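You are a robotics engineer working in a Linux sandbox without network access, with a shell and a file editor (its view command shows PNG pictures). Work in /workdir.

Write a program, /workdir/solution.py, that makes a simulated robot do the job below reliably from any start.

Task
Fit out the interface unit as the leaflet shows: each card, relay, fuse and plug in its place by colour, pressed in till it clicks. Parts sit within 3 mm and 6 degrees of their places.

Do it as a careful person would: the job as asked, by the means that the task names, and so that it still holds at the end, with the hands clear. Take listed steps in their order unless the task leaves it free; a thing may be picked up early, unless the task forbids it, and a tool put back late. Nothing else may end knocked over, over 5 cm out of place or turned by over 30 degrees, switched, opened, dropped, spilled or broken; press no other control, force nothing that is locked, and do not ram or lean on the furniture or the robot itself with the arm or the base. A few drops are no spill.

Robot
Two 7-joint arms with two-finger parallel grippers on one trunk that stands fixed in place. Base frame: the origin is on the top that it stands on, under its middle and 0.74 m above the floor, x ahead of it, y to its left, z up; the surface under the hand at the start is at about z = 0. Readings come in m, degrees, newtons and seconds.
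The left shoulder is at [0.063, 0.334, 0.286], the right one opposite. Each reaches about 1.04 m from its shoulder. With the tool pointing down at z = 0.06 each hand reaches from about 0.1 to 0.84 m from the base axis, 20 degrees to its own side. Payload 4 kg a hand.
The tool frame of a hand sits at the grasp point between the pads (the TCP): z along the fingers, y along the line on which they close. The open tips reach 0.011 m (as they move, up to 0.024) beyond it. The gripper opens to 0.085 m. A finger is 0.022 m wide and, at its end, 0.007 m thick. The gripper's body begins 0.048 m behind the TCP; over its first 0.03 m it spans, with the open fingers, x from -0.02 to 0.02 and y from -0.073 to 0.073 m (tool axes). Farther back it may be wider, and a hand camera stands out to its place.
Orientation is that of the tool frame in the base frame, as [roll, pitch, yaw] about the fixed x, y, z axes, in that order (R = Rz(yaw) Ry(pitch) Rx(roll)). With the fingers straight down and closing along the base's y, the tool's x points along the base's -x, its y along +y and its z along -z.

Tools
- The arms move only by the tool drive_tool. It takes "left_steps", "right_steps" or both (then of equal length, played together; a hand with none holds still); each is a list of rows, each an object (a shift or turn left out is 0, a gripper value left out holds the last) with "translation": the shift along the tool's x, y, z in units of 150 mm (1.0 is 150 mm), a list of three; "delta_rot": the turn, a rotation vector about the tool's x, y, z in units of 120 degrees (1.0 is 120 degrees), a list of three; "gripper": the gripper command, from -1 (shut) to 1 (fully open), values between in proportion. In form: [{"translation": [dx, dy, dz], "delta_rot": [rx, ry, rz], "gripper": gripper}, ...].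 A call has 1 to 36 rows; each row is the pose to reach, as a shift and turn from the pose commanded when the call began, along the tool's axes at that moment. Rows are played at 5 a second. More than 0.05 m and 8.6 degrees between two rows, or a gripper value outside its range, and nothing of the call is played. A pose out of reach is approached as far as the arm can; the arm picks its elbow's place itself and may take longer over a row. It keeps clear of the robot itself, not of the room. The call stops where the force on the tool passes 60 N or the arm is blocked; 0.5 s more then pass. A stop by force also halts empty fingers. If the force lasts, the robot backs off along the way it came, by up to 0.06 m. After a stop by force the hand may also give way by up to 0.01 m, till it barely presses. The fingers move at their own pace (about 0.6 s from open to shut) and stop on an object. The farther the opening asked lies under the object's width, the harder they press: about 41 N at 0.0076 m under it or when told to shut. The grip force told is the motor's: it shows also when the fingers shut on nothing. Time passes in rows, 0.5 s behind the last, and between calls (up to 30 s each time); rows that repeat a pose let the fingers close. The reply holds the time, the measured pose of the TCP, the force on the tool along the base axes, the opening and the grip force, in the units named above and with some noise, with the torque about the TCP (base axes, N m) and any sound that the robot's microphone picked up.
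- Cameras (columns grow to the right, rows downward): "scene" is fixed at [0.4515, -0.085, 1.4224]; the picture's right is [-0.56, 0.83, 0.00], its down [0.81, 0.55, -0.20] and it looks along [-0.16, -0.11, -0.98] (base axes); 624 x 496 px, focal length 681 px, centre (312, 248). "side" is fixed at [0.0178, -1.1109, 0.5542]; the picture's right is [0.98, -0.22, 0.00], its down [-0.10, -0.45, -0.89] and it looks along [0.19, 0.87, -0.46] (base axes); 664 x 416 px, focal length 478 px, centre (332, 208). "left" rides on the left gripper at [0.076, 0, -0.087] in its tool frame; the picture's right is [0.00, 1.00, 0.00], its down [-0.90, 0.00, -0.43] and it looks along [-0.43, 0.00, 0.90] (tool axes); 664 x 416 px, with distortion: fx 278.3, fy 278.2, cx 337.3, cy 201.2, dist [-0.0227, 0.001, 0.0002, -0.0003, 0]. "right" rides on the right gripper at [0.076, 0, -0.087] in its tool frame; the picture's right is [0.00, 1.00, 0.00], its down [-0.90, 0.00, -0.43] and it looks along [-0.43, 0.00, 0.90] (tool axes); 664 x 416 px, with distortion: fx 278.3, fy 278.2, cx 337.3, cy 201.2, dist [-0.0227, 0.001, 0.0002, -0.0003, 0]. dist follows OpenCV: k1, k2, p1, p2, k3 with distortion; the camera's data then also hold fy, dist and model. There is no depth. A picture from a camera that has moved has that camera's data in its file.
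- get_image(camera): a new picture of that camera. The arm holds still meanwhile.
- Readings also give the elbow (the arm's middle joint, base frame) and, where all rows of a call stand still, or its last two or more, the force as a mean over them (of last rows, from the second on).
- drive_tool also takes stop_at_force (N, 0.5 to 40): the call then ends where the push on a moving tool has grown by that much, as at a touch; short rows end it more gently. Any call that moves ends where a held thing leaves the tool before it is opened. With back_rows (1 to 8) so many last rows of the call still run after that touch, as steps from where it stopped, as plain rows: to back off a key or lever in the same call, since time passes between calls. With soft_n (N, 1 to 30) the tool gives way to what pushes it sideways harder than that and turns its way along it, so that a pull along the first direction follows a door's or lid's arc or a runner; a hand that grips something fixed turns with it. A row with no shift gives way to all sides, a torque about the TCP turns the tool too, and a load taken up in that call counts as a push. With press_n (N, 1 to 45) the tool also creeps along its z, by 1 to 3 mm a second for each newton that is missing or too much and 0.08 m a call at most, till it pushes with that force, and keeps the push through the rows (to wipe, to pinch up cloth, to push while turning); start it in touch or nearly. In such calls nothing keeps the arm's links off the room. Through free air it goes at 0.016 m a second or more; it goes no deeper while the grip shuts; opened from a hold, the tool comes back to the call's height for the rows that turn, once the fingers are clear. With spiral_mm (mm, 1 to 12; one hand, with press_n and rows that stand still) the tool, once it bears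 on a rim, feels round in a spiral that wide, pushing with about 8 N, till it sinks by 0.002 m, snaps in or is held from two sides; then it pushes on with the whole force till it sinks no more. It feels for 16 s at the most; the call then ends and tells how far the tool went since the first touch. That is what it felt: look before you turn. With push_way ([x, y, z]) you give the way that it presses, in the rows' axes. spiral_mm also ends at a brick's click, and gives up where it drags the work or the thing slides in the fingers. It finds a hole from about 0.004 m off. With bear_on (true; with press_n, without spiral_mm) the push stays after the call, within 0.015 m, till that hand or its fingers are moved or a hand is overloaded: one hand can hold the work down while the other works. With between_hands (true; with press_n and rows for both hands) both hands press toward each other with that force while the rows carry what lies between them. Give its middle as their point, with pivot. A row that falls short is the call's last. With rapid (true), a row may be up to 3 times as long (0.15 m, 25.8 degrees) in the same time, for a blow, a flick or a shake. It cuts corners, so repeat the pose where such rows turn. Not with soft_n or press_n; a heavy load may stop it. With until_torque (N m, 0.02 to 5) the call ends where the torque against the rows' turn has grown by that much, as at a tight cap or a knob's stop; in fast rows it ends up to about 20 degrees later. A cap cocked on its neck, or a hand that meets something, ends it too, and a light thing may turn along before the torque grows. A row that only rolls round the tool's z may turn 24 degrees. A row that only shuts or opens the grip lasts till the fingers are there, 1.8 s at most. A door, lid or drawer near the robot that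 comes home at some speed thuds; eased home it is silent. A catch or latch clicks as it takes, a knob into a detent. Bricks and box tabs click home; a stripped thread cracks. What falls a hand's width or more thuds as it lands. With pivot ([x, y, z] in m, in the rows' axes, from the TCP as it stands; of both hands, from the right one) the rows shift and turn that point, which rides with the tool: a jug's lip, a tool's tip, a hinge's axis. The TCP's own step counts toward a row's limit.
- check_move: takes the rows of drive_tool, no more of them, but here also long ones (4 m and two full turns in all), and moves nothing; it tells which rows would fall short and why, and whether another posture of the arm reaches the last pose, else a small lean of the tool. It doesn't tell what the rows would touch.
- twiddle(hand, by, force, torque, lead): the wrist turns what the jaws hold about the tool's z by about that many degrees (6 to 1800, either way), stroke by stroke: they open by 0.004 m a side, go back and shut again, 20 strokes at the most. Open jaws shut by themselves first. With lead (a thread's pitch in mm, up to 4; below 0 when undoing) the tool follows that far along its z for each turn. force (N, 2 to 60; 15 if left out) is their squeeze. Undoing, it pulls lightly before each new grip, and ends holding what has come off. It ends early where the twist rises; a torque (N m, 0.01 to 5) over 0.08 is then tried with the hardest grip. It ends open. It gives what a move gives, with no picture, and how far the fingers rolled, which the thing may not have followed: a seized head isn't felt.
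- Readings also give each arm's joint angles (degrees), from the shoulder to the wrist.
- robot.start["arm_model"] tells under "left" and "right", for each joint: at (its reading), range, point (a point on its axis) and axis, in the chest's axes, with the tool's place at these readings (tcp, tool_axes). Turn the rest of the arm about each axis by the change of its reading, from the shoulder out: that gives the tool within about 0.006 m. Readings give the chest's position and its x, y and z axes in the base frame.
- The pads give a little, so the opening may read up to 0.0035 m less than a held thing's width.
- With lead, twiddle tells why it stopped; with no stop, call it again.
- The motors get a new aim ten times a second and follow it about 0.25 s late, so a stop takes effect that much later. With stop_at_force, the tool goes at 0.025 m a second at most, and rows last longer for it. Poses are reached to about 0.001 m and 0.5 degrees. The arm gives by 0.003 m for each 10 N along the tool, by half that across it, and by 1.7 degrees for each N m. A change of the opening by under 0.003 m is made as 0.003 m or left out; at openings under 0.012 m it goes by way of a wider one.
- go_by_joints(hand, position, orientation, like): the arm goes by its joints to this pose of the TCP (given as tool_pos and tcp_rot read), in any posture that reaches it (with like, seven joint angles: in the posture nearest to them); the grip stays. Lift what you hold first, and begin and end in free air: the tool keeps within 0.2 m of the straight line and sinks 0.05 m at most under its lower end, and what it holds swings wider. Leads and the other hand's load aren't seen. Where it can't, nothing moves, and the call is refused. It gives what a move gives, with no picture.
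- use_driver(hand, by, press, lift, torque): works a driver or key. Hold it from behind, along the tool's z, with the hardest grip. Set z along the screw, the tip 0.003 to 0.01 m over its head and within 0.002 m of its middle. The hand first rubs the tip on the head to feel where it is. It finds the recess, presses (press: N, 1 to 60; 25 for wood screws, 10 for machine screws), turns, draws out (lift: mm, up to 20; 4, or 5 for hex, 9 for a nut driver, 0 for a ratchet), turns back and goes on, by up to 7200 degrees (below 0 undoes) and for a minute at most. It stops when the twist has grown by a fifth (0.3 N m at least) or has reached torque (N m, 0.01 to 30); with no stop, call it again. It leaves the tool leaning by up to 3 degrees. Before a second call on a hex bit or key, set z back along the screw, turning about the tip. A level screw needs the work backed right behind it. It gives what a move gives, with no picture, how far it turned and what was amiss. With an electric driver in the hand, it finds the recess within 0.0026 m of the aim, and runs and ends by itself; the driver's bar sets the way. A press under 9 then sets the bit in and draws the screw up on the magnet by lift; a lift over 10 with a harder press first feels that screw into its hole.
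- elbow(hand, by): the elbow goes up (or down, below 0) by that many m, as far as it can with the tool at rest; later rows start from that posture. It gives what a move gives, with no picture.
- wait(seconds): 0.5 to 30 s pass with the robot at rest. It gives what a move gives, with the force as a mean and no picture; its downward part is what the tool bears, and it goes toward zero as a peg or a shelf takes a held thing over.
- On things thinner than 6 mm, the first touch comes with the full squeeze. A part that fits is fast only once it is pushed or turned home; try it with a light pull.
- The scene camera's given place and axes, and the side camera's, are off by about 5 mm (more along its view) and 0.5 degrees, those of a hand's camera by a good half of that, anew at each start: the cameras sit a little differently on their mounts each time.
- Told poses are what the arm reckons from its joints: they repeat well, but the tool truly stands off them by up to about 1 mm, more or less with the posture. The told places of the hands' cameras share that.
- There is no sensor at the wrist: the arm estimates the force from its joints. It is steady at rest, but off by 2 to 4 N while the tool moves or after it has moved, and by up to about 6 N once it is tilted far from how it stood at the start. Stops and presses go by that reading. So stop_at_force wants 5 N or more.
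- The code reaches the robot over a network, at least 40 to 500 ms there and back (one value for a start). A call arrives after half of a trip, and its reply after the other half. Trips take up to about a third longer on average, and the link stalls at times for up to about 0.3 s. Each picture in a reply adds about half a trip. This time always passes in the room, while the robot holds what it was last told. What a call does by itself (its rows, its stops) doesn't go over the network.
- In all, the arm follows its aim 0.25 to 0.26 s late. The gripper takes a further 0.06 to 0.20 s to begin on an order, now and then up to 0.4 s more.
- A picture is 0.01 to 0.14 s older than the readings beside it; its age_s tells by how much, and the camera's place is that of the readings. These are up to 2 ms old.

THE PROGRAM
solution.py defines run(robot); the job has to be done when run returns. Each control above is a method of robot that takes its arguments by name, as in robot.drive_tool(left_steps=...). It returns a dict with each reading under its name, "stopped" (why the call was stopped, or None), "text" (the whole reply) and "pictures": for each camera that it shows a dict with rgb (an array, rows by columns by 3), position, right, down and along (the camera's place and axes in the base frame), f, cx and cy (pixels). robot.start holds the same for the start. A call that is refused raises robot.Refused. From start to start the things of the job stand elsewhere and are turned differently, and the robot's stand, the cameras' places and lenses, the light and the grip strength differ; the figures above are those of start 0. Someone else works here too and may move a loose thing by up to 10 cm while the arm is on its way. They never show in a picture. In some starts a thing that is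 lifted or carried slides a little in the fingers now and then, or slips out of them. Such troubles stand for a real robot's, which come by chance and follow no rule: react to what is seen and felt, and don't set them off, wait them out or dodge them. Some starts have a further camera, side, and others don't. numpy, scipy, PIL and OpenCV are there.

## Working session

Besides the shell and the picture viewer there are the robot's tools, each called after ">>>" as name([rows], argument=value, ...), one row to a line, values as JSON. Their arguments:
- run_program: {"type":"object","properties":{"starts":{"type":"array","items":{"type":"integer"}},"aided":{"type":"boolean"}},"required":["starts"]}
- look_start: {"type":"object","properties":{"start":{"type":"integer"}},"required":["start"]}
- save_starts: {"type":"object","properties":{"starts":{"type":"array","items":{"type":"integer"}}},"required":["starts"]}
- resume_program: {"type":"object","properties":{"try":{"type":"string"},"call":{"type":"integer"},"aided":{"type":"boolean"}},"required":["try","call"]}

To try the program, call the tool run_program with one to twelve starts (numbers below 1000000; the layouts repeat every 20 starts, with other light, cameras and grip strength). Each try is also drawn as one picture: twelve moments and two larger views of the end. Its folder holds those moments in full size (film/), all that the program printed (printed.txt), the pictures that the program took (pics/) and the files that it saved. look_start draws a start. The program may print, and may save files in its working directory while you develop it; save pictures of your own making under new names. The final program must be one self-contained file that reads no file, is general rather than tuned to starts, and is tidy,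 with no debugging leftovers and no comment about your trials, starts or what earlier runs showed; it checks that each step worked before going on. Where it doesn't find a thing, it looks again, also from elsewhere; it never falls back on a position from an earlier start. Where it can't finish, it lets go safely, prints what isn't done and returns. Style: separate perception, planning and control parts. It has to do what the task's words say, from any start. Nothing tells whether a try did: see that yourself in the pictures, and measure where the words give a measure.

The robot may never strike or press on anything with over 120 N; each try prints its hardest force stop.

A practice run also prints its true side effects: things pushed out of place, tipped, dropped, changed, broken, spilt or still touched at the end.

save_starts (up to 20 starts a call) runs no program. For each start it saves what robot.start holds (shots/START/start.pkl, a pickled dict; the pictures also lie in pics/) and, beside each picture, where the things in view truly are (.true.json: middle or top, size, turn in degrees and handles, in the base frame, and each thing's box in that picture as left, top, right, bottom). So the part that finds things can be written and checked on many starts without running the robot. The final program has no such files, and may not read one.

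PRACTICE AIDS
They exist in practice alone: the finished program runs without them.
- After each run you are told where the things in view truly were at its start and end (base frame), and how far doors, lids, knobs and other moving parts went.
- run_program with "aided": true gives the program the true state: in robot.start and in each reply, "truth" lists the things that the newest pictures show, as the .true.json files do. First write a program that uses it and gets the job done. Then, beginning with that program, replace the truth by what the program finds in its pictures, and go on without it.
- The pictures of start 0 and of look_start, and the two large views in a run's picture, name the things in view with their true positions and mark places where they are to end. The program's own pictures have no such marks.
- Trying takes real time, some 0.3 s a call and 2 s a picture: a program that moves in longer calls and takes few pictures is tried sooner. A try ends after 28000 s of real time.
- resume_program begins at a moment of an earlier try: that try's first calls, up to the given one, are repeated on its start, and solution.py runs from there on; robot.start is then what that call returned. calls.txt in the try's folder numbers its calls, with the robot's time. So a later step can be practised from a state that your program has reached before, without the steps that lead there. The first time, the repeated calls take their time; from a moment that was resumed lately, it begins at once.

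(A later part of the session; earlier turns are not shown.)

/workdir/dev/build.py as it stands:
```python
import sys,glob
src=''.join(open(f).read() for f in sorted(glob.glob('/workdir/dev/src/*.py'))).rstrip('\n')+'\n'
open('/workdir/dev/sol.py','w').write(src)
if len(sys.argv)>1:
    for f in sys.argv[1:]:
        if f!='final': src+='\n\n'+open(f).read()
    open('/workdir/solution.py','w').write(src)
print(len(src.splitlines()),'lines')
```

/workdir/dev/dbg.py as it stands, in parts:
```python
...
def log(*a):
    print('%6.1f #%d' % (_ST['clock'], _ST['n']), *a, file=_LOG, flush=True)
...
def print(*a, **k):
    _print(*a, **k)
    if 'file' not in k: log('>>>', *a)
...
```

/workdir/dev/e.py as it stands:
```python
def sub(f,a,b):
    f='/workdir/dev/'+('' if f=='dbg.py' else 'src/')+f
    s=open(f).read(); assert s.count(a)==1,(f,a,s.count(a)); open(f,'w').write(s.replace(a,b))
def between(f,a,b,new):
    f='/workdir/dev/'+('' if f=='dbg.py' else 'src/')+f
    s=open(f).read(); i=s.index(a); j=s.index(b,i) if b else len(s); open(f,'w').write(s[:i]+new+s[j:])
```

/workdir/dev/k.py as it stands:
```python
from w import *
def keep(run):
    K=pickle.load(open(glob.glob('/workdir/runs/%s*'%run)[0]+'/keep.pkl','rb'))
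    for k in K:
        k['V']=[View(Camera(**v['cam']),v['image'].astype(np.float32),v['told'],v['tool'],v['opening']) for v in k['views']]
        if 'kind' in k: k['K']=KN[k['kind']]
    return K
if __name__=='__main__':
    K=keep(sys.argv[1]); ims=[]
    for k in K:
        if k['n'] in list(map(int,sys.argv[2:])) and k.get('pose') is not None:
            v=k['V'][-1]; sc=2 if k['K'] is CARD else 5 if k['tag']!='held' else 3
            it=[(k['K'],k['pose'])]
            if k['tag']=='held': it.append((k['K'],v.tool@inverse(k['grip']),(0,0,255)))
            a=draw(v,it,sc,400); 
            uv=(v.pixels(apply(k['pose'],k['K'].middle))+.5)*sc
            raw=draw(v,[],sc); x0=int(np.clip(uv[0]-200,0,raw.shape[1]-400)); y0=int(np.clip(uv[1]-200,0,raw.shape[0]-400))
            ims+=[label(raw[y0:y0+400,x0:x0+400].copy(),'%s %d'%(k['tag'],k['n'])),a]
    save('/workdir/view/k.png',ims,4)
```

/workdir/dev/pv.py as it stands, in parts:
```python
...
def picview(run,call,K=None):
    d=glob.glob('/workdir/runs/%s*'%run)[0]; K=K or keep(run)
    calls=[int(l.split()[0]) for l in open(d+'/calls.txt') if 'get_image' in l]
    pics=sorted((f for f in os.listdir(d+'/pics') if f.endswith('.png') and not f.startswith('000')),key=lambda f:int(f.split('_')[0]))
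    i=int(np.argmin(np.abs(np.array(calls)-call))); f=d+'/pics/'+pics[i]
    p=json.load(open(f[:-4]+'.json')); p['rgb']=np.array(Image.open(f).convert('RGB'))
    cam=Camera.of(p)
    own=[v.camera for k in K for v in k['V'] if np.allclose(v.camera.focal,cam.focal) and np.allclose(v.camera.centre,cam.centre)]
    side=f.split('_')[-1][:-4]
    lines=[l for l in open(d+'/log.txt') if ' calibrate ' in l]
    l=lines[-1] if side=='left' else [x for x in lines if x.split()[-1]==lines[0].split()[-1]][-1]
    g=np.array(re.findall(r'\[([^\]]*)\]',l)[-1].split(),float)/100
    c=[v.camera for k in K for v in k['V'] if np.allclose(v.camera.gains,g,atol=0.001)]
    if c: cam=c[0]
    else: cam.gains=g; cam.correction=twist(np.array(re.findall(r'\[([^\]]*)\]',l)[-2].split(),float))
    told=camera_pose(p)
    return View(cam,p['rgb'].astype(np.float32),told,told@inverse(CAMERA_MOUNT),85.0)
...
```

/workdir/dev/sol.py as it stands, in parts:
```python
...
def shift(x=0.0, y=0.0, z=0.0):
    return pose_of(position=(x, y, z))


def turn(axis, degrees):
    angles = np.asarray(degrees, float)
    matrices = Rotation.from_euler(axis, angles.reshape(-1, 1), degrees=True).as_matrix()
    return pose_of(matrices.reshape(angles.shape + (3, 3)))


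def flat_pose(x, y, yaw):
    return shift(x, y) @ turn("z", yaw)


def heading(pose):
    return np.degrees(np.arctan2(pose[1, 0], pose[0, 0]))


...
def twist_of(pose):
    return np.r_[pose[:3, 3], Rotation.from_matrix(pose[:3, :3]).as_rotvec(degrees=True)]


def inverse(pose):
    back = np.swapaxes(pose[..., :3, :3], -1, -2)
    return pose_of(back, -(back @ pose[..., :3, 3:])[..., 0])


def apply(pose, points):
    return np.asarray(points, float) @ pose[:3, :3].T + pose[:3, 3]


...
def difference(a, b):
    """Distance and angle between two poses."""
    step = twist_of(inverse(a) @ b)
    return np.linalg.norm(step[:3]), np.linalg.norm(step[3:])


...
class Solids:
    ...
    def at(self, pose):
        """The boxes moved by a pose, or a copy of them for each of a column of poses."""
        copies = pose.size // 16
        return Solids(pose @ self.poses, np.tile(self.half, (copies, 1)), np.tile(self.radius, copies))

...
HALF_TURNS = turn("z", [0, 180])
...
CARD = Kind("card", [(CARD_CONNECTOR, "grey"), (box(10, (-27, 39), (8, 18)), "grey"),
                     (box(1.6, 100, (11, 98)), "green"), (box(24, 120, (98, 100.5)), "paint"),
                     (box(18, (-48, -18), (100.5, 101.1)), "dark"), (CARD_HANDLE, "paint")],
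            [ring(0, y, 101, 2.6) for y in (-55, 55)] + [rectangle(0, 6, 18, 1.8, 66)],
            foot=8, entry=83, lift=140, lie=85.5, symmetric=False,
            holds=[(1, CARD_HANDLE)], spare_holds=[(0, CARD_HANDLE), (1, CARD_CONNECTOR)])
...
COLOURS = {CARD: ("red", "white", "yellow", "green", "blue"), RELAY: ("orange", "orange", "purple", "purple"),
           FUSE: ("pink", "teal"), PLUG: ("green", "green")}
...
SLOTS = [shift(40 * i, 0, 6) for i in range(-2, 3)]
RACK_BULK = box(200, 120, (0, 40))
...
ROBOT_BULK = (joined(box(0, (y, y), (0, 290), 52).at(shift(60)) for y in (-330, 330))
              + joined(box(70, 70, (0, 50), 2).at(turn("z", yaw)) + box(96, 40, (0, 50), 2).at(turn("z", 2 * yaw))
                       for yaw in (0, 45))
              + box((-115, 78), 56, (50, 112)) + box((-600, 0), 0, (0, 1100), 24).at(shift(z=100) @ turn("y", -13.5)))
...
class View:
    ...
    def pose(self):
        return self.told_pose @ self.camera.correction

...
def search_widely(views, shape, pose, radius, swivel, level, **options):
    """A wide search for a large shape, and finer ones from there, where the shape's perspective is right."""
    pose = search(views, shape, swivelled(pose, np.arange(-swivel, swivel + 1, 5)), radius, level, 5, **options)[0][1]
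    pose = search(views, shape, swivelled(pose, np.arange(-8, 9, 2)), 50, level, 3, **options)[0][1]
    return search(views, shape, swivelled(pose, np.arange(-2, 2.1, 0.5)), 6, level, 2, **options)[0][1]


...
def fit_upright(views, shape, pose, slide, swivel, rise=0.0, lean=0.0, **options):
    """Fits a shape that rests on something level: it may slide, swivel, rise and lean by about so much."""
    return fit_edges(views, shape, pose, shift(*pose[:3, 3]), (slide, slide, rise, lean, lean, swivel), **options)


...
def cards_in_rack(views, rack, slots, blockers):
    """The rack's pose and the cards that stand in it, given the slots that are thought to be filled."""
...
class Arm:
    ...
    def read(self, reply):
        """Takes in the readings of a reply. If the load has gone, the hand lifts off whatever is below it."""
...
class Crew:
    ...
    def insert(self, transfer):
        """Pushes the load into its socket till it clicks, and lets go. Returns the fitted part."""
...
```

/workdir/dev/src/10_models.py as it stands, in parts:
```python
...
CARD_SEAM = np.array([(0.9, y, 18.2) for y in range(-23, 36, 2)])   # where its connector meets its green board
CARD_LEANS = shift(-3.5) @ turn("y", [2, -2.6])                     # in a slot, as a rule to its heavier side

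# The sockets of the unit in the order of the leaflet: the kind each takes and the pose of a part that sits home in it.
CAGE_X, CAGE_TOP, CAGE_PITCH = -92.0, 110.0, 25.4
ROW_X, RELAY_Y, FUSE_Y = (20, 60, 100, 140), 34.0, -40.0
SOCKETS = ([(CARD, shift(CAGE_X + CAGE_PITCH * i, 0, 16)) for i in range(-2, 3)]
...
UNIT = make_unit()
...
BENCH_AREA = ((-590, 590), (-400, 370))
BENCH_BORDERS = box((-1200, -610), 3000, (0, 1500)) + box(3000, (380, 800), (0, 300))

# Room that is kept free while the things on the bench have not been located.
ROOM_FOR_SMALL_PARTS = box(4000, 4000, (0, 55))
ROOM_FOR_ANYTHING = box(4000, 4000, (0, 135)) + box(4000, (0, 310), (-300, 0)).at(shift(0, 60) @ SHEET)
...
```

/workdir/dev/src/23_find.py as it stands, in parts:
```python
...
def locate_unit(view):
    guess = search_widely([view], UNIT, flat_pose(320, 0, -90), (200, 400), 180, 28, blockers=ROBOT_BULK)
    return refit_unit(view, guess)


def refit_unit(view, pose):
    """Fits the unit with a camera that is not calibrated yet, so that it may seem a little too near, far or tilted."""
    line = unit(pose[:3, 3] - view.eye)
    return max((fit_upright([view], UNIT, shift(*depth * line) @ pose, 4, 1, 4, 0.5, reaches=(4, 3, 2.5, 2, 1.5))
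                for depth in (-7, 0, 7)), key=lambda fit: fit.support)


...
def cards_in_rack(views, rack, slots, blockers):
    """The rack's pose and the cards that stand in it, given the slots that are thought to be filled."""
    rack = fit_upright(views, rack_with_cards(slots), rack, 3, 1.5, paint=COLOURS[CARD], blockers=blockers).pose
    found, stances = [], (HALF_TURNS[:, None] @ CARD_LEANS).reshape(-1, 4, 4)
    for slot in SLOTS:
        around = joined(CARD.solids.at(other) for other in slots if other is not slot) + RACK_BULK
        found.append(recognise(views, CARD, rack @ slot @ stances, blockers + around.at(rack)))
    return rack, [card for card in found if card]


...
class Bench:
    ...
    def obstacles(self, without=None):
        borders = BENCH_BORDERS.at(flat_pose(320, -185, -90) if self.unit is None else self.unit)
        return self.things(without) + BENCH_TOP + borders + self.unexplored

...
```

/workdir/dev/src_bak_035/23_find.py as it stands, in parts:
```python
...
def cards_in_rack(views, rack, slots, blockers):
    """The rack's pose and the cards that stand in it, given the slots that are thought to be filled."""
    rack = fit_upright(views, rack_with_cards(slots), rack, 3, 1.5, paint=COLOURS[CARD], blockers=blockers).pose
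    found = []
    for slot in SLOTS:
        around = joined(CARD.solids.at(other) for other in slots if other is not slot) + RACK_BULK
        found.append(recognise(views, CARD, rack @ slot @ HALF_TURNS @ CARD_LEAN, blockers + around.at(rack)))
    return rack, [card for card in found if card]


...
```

View /workdir/view/k.png

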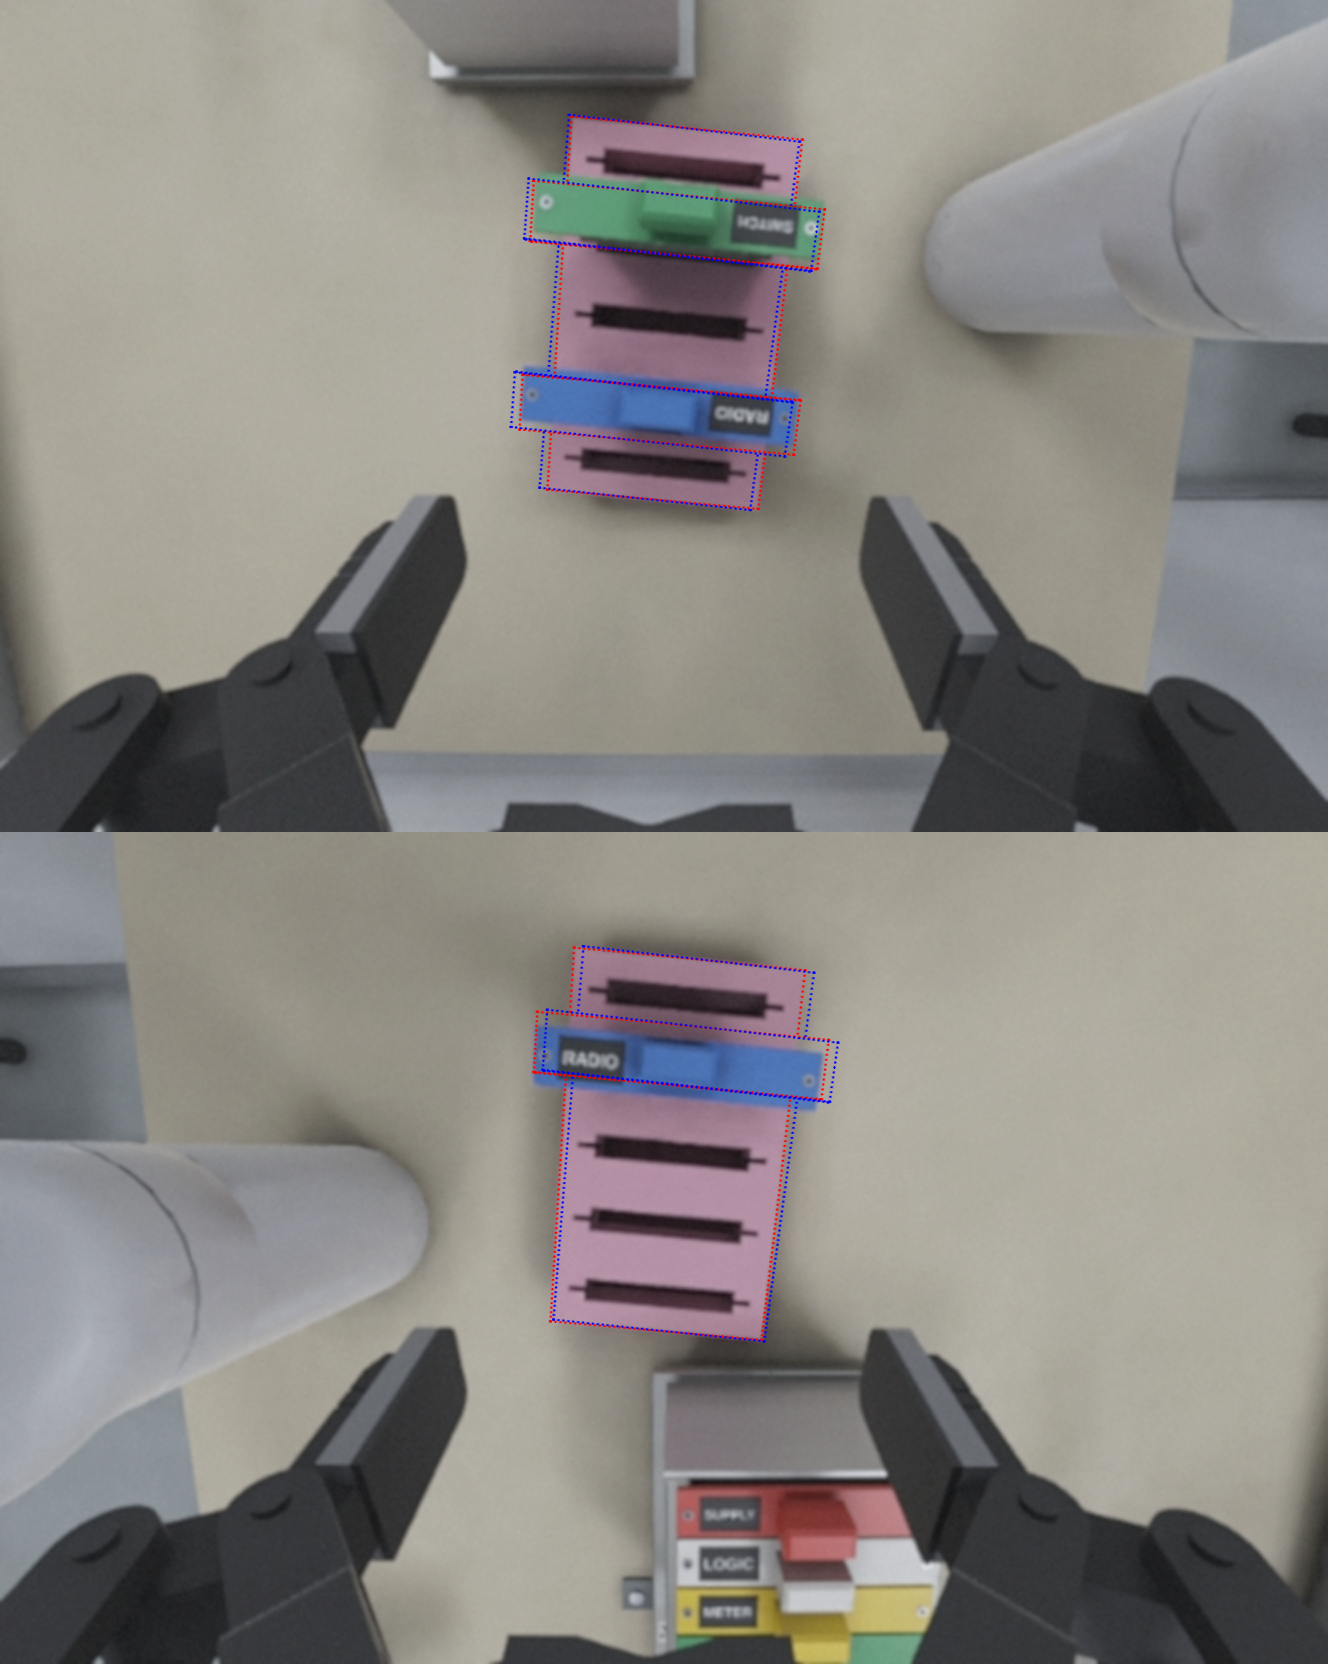

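```bash
cd /workdir && cat > dev/c3.py <<'EOF'
from pv import *
K=keep('046_start212')
for leans in ([2,-2.6],[2,-0.3,-2.6],[2,0.5,-1,-2.6]):
  sol.CARD_LEANS=shift(-3.5)@turn('y',leans)
  for call,xy,sl in ((134,(257.4,371.1,-95.4),(1,3)),(224,(256.8,371.4,-95.3),(3,))):
    v=picview('046_start212',call,K); slots=[SLOTS[i] for i in sl]
    for rack in (flat_pose(*xy),):
        t=time.time(); r,c=cards_in_rack([v],rack,slots,ROBOT_BULK); print(leans,call,r[:2,3],[(p.colour,twist_of(inverse(r)@p.pose).round(1)) for p in c],time.time()-t)
        for s in slots:
            for st in (HALF_TURNS[:, None] @ sol.CARD_LEANS).reshape(-1, 4, 4):
                f=fit_upright([v],CARD,r@s@st,2,1.5,.3,.3,paint=COLOURS[CARD],blockers=RACK_BULK.at(r)); print('    %.2f/%.2f'%(f.support,f.agreement),apply(inverse(r)@f.pose,(0,0,100)).round(1),end='')
            print()
EOF
python3 dev/c3.py
```

```text
[2, -2.6] 134 [258.08 371.08] [('blue', array([-41.5,   0.9,   5.9,   0. ,   2.1,  -2.1])), ('green', array([37.1, -0.2,  6. ,  0. ,  2. ,  0. ]))] 0.4646124839782715
    0.31/0.76 [-37.8   0.8 105.9]    0.20/0.37 [-48.    0.5 105.9]    0.20/0.52 [-39.3   0.6 105.9]    0.18/0.49 [-33.1   0.8 105.9]
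    0.30/0.69 [ 40.6  -0.2 105.9]    0.20/0.50 [ 32.   -1.1 105.9]    0.29/0.54 [ 40.7  -0.6 105.9]    0.19/0.43 [ 48.1  -0.5 105.9]
[2, -2.6] 224 [257.88 371.1 ] [] 0.4463069438934326
    0.28/0.02 [ 38.8   1.4 105.9]    0.10/0.04 [ 33.6   1.4 105.9]    0.25/0.04 [ 38.8  -1.2 105.9]    0.26/0.00 [ 48.2  -1.1 105.9]
[2, -0.3, -2.6] 134 [258.08 371.08] [('blue', array([-36.8,   0.7,   5.9,   0.4,   0. , 179.9])), ('green', array([ 43.3,  -0.4,   5.9,   0.5,  -0. , 179.9]))] 0.9279112815856934
    0.31/0.76 [-37.8   0.8 105.9]    0.27/0.43 [-45.8   0.8 106. ]    0.20/0.37 [-48.    0.5 105.9]    0.20/0.52 [-39.3   0.6 105.9]    0.47/0.65 [-36.3   0.7 105.9]    0.18/0.49 [-33.1   0.8 105.9]
    0.30/0.69 [ 40.6  -0.2 105.9]    0.23/0.57 [ 37.8  -0.  106. ]    0.20/0.50 [ 32.   -1.1 105.9]    0.29/0.54 [ 40.7  -0.6 105.9]    0.36/0.60 [ 43.8  -0.5 105.9]    0.19/0.43 [ 48.1  -0.5 105.9]
[2, -0.3, -2.6] 224 [257.88 371.1 ] [('blue', array([ -35.4,   -0.4,    5.9,   -0.5,    0. , -179.9]))] 0.8953630924224854
    0.28/0.02 [ 38.8   1.4 105.9]    0.13/0.03 [ 36.7   1.4 106. ]    0.10/0.04 [ 33.6   1.4 105.9]    0.25/0.04 [ 38.8  -1.2 105.9]    0.24/0.00 [ 44.5  -1.1 106. ]    0.26/0.00 [ 48.2  -1.1 105.9]
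[2, 0.5, -1, -2.6] 134 [258.08 371.08] [('blue', array([-35.5,   0.6,   5.9,  -0.8,   0. , 179.9])), ('green', array([ 42.1,  -0.4,   5.9,   1.5,  -0. , 179.9]))] 1.0840609073638916
    0.31/0.76 [-37.8   0.8 105.9]    0.14/0.48 [-43.9   0.9 106. ]    0.23/0.42 [-45.8   0.8 106. ]    0.20/0.37 [-48.    0.5 105.9]    0.20/0.52 [-39.3   0.6 105.9]    0.49/0.65 [-36.4   0.7 105.9]    0.46/0.65 [-36.3   0.6 105.9]    0.18/0.49 [-33.1   0.8 105.9]
    0.30/0.69 [ 40.6  -0.2 105.9]    0.23/0.58 [ 37.9  -0.1 106. ]    0.20/0.49 [ 33.7  -0.2 106. ]    0.20/0.50 [ 32.   -1.1 105.9]    0.29/0.54 [ 40.7  -0.6 105.9]    0.35/0.60 [ 43.9  -0.5 105.9]    0.37/0.60 [ 43.8  -0.4 105.9]    0.19/0.43 [ 48.1  -0.5 105.9]
[2, 0.5, -1, -2.6] 224 [257.88 371.1 ] [('blue', array([ -34.1,   -0.4,    5.9,    0.7,    0. , -179.9]))] 0.8012220859527588
    0.28/0.02 [ 38.8   1.4 105.9]    0.25/0.02 [ 38.7   1.4 106. ]    0.10/0.04 [ 34.    1.4 106. ]    0.10/0.04 [ 33.6   1.4 105.9]    0.25/0.04 [ 38.8  -1.2 105.9]    0.24/0.00 [ 44.5  -1.1 106. ]    0.24/0.00 [ 44.5  -1.1 106. ]    0.26/0.00 [ 48.2  -1.1 105.9]
```

```bash
cd /workdir && cat > /tmp/ed.py <<'EOF'
import sys; sys.path.insert(0,'/workdir/dev')
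from e import *
between('10_models.py','CARD_LEANS =','\n\n# The sockets','''# How a card stands in a slot: it leans, as a rule to its heavier side, to which a rack that is full seems shifted.
CARD_STANCES = np.array([flip @ shift(x) @ turn("y", lean)
                         for flip in HALF_TURNS for x in (-3.5, 0) for lean in (2, -2.6)])''')
sub('23_find.py','''    found, stances = [], (HALF_TURNS[:, None] @ CARD_LEANS).reshape(-1, 4, 4)
''','''    found = []
''')
sub('23_find.py','rack @ slot @ stances','rack @ slot @ CARD_STANCES')
EOF
python3 /tmp/ed.py; cat > dev/c4.py <<'EOF'
from pv import *
for d in sorted(glob.glob('/workdir/runs/035*')+glob.glob('/workdir/runs/04[056]*'))[int(sys.argv[1])::2]:
    run=d.split('/')[-1]; K=keep(run); L=open(d+'/log.txt').read().splitlines()
    for i,l in enumerate(L):
        if ' rack ' not in l: continue
        call=int(l.split()[1][1:]); loc=[x for x in L[:i] if ' locate ' in x][-2]
        xy=[float(a) for a in re.findall(r'-?\d+\.\d*',loc.split('locate')[1].replace('float64',''))]
        v=picview(run,call,K); rack=flat_pose(*xy)
        B=[k for k in K if k['tag']=='bench' and k['n']<call]
        slots=SLOTS if not B else [s for s in SLOTS if any(difference(B[-1]['rack']@s,p[2])[0]<12 for p in B[-1]['parts'] if p[0]=='card')]
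        r,c=cards_in_rack([v],rack,slots,ROBOT_BULK)
        print(run,call,len(slots),'old',l.count('(') ,[(p.colour[:3],round(heading(inverse(r)@p.pose)),round(apply(inverse(r)@p.pose,(0,0,100))[0]%40-40*(apply(inverse(r)@p.pose,(0,0,100))[0]%40>20),1).item(),round(np.degrees(-p.pose[2,0]))) for p in c],flush=True)
EOF
python3 dev/build.py; (OMP_NUM_THREADS=1 python3 dev/c4.py 0 > /tmp/a0 & sleep 3; OMP_NUM_THREADS=1 python3 dev/c4.py 1 > /tmp/a1; wait); sort /tmp/a0 /tmp/a1
```

```text
2070 lines
035_start200 41 5 old 5 [('yel', 0, -0.9, 2), ('blu', 0, -0.2, 2), ('red', 0, 0.5, 2), ('gre', 0, 1.4, 2), ('whi', 0, 2.4, 2)]
035_start201 34 5 old 5 [('yel', 0, 0.6, 2), ('blu', 0, 0.2, 2), ('red', 0, -0.1, 2), ('gre', 0, -0.4, 2), ('whi', 0, -0.8, 2)]
035_start202 33 5 old 5 [('yel', 0, 0.6, 2), ('blu', 0, 0.2, 2), ('red', 0, -0.2, 2), ('gre', 0, -0.5, 2), ('whi', 0, -0.7, 2)]
035_start203 118 4 old 4 [('yel', 0, 0.4, 2), ('blu', 0, -0.1, 2), ('gre', 0, -0.5, 2), ('whi', 0, 0.4, 2)]
035_start203 41 5 old 5 [('yel', 0, 0.7, 2), ('blu', 0, 0.3, 2), ('red', 0, -0.1, 2), ('gre', 0, -0.4, 2), ('whi', 0, -0.6, 2)]
035_start204 40 5 old 5 [('yel', 0, 0.9, 2), ('blu', 0, 0.4, 2), ('red', 0, 0.1, 2), ('gre', 0, -0.2, 2), ('whi', 0, -0.4, 2)]
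035_start205 40 5 old 5 [('yel', 0, 0.7, 2), ('blu', 0, 0.2, 2), ('red', 0, -0.2, 2), ('gre', 0, -0.4, 2), ('whi', 0, -0.8, 2)]
035_start206 139 2 old 1 [('blu', 0, -0.0, 2)]
035_start206 36 5 old 5 [('yel', 0, 0.8, 2), ('blu', 0, 0.4, 2), ('red', 0, -0.0, 2), ('gre', 0, -0.4, 2), ('whi', 0, -0.5, 2)]
035_start207 40 5 old 5 [('yel', 0, 0.8, 2), ('blu', 0, 0.3, 2), ('red', 0, -0.1, 2), ('gre', 0, -0.4, 2), ('whi', 0, -0.7, 2)]
035_start207 87 5 old 3 [('yel', 0, 0.4, 2), ('blu', 0, -0.1, 2), ('gre', 0, -9.1, -3), ('whi', 0, -1.3, 2)]
035_start208 39 5 old 5 [('yel', 0, 0.9, 2), ('blu', 0, 0.4, 2), ('red', 0, -0.0, 2), ('gre', 0, -0.4, 2), ('whi', 0, -0.7, 2)]
035_start209 34 5 old 5 [('yel', 0, 0.6, 2), ('blu', 0, 0.2, 2), ('red', 0, -0.2, 2), ('gre', 0, -0.5, 2), ('whi', 0, -0.8, 2)]
040_start222 34 5 old 5 [('yel', 0, 0.5, 2), ('blu', 0, 0.2, 2), ('red', 0, -0.2, 2), ('gre', 0, -0.5, 2), ('whi', 0, -0.9, 2)]
045_start210 37 5 old 5 [('yel', 0, 0.5, 2), ('blu', 0, 0.2, 2), ('red', 0, -0.2, 2), ('gre', 0, -0.6, 2), ('whi', 0, -0.9, 2)]
046_start211 37 5 old 5 [('yel', 0, 0.6, 2), ('blu', 0, 0.2, 2), ('red', 0, -0.1, 2), ('gre', 0, -0.4, 2), ('whi', 0, -0.5, 2)]
046_start212 134 2 old 0 [('blu', 0, 3.7, 2), ('gre', 0, 3.7, 2)]
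046_start212 224 1 old 0 [('blu', 0, 5.1, 2)]
046_start212 33 5 old 5 [('yel', 0, 0.6, 2), ('blu', 0, 0.2, 2), ('red', 0, -0.1, 2), ('gre', 0, -0.5, 2), ('whi', 0, -0.7, 2)]
046_start213 38 5 old 5 [('yel', 0, 0.9, 2), ('blu', 0, 0.5, 2), ('red', 0, 0.3, 2), ('gre', 0, -0.2, 2), ('whi', 0, -0.4, 2)]
046_start214 35 5 old 5 [('yel', 0, 0.6, 2), ('blu', 0, 0.2, 2), ('red', 0, -0.1, 2), ('gre', 0, -0.4, 2), ('whi', 0, -0.8, 2)]
046_start215 33 5 old 5 [('yel', 0, 0.4, 2), ('blu', 0, 0.1, 2), ('red', 0, -0.2, 2), ('gre', 0, -0.4, 2), ('whi', 0, -0.8, 2)]
046_start216 38 5 old 5 [('yel', 0, 0.7, 2), ('blu', 0, 0.2, 2), ('red', 0, -0.2, 2), ('gre', 0, -0.4, 2), ('whi', 0, -0.7, 2)]
046_start217 33 5 old 5 [('yel', 0, 0.5, 2), ('blu', 0, 0.1, 2), ('red', 0, -0.1, 2), ('gre', 0, -0.4, 2), ('whi', 0, -0.8, 2)]
046_start218 36 5 old 5 [('yel', 0, 0.4, 2), ('blu', 0, 0.1, 2), ('red', 0, -0.2, 2), ('gre', 0, -0.4, 2), ('whi', 0, -0.6, 2)]
046_start219 38 5 old 5 [('yel', 0, 1.0, 2), ('blu', 0, 0.5, 2), ('red', 0, 0.2, 2), ('gre', 0, -0.2, 2), ('whi', 0, -0.5, 2)]
046_start220 40 5 old 5 [('yel', 0, 0.6, 2), ('blu', 0, 0.2, 2), ('red', 0, -0.1, 2), ('gre', 0, -0.4, 2), ('whi', 0, -0.7, 2)]
046_start220 87 5 old 5 [('yel', 0, 0.7, 2), ('blu', 0, 0.1, 2), ('red', 0, 0.0, 2), ('gre', 0, -0.6, 2), ('whi', 0, -1.0, 2)]
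046_start221 32 5 old 5 [('yel', 0, 0.6, 2), ('blu', 0, 0.2, 2), ('red', 0, -0.1, 2), ('gre', 0, -0.4, 2), ('whi', 0, -0.7, 2)]
```

```bash
cd /workdir && cat > /tmp/ed.py <<'EOF'
import sys; sys.path.insert(0,'/workdir/dev')
from e import *
sub('10_models.py','''# Room that is kept free while the things on the bench have not been located.
''','''IN_FRONT = flat_pose(320, 0, -90)   # the middle of the area in which the unit is looked for, facing the robot

# Room that is kept free while the things on the bench have not been located.
ROOM_FOR_BORDERS = BENCH_BORDERS.at(shift(y=-185) @ IN_FRONT)   # as near as the wall can be to the left shoulder
''')
sub('10_models.py','''(0, 300))

IN_FRONT''','''(0, 300))
IN_FRONT''')
sub('23_find.py','''    guess = search_widely([view], UNIT, flat_pose(320, 0, -90), (200, 400), 180, 28, blockers=ROBOT_BULK)
    return refit_unit(view, guess)
''','''    return refit_unit(view, search_widely([view], UNIT, IN_FRONT, (200, 400), 180, 28, blockers=ROBOT_BULK))
''')
sub('23_find.py','''        borders = BENCH_BORDERS.at(flat_pose(320, -185, -90) if self.unit is None else self.unit)
''','''        borders = ROOM_FOR_BORDERS if self.unit is None else BENCH_BORDERS.at(self.unit)
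''')
EOF
python3 /tmp/ed.py; awk 'length > 120 {print FILENAME": "FNR": "length}' dev/src/*.py; python3 dev/build.py dev/dbg.py && python3 -c "
import sys; sys.path.insert(0,'/workdir/dev'); import sol"; rm dev/held.pkl
```

```text
2172 lines
```

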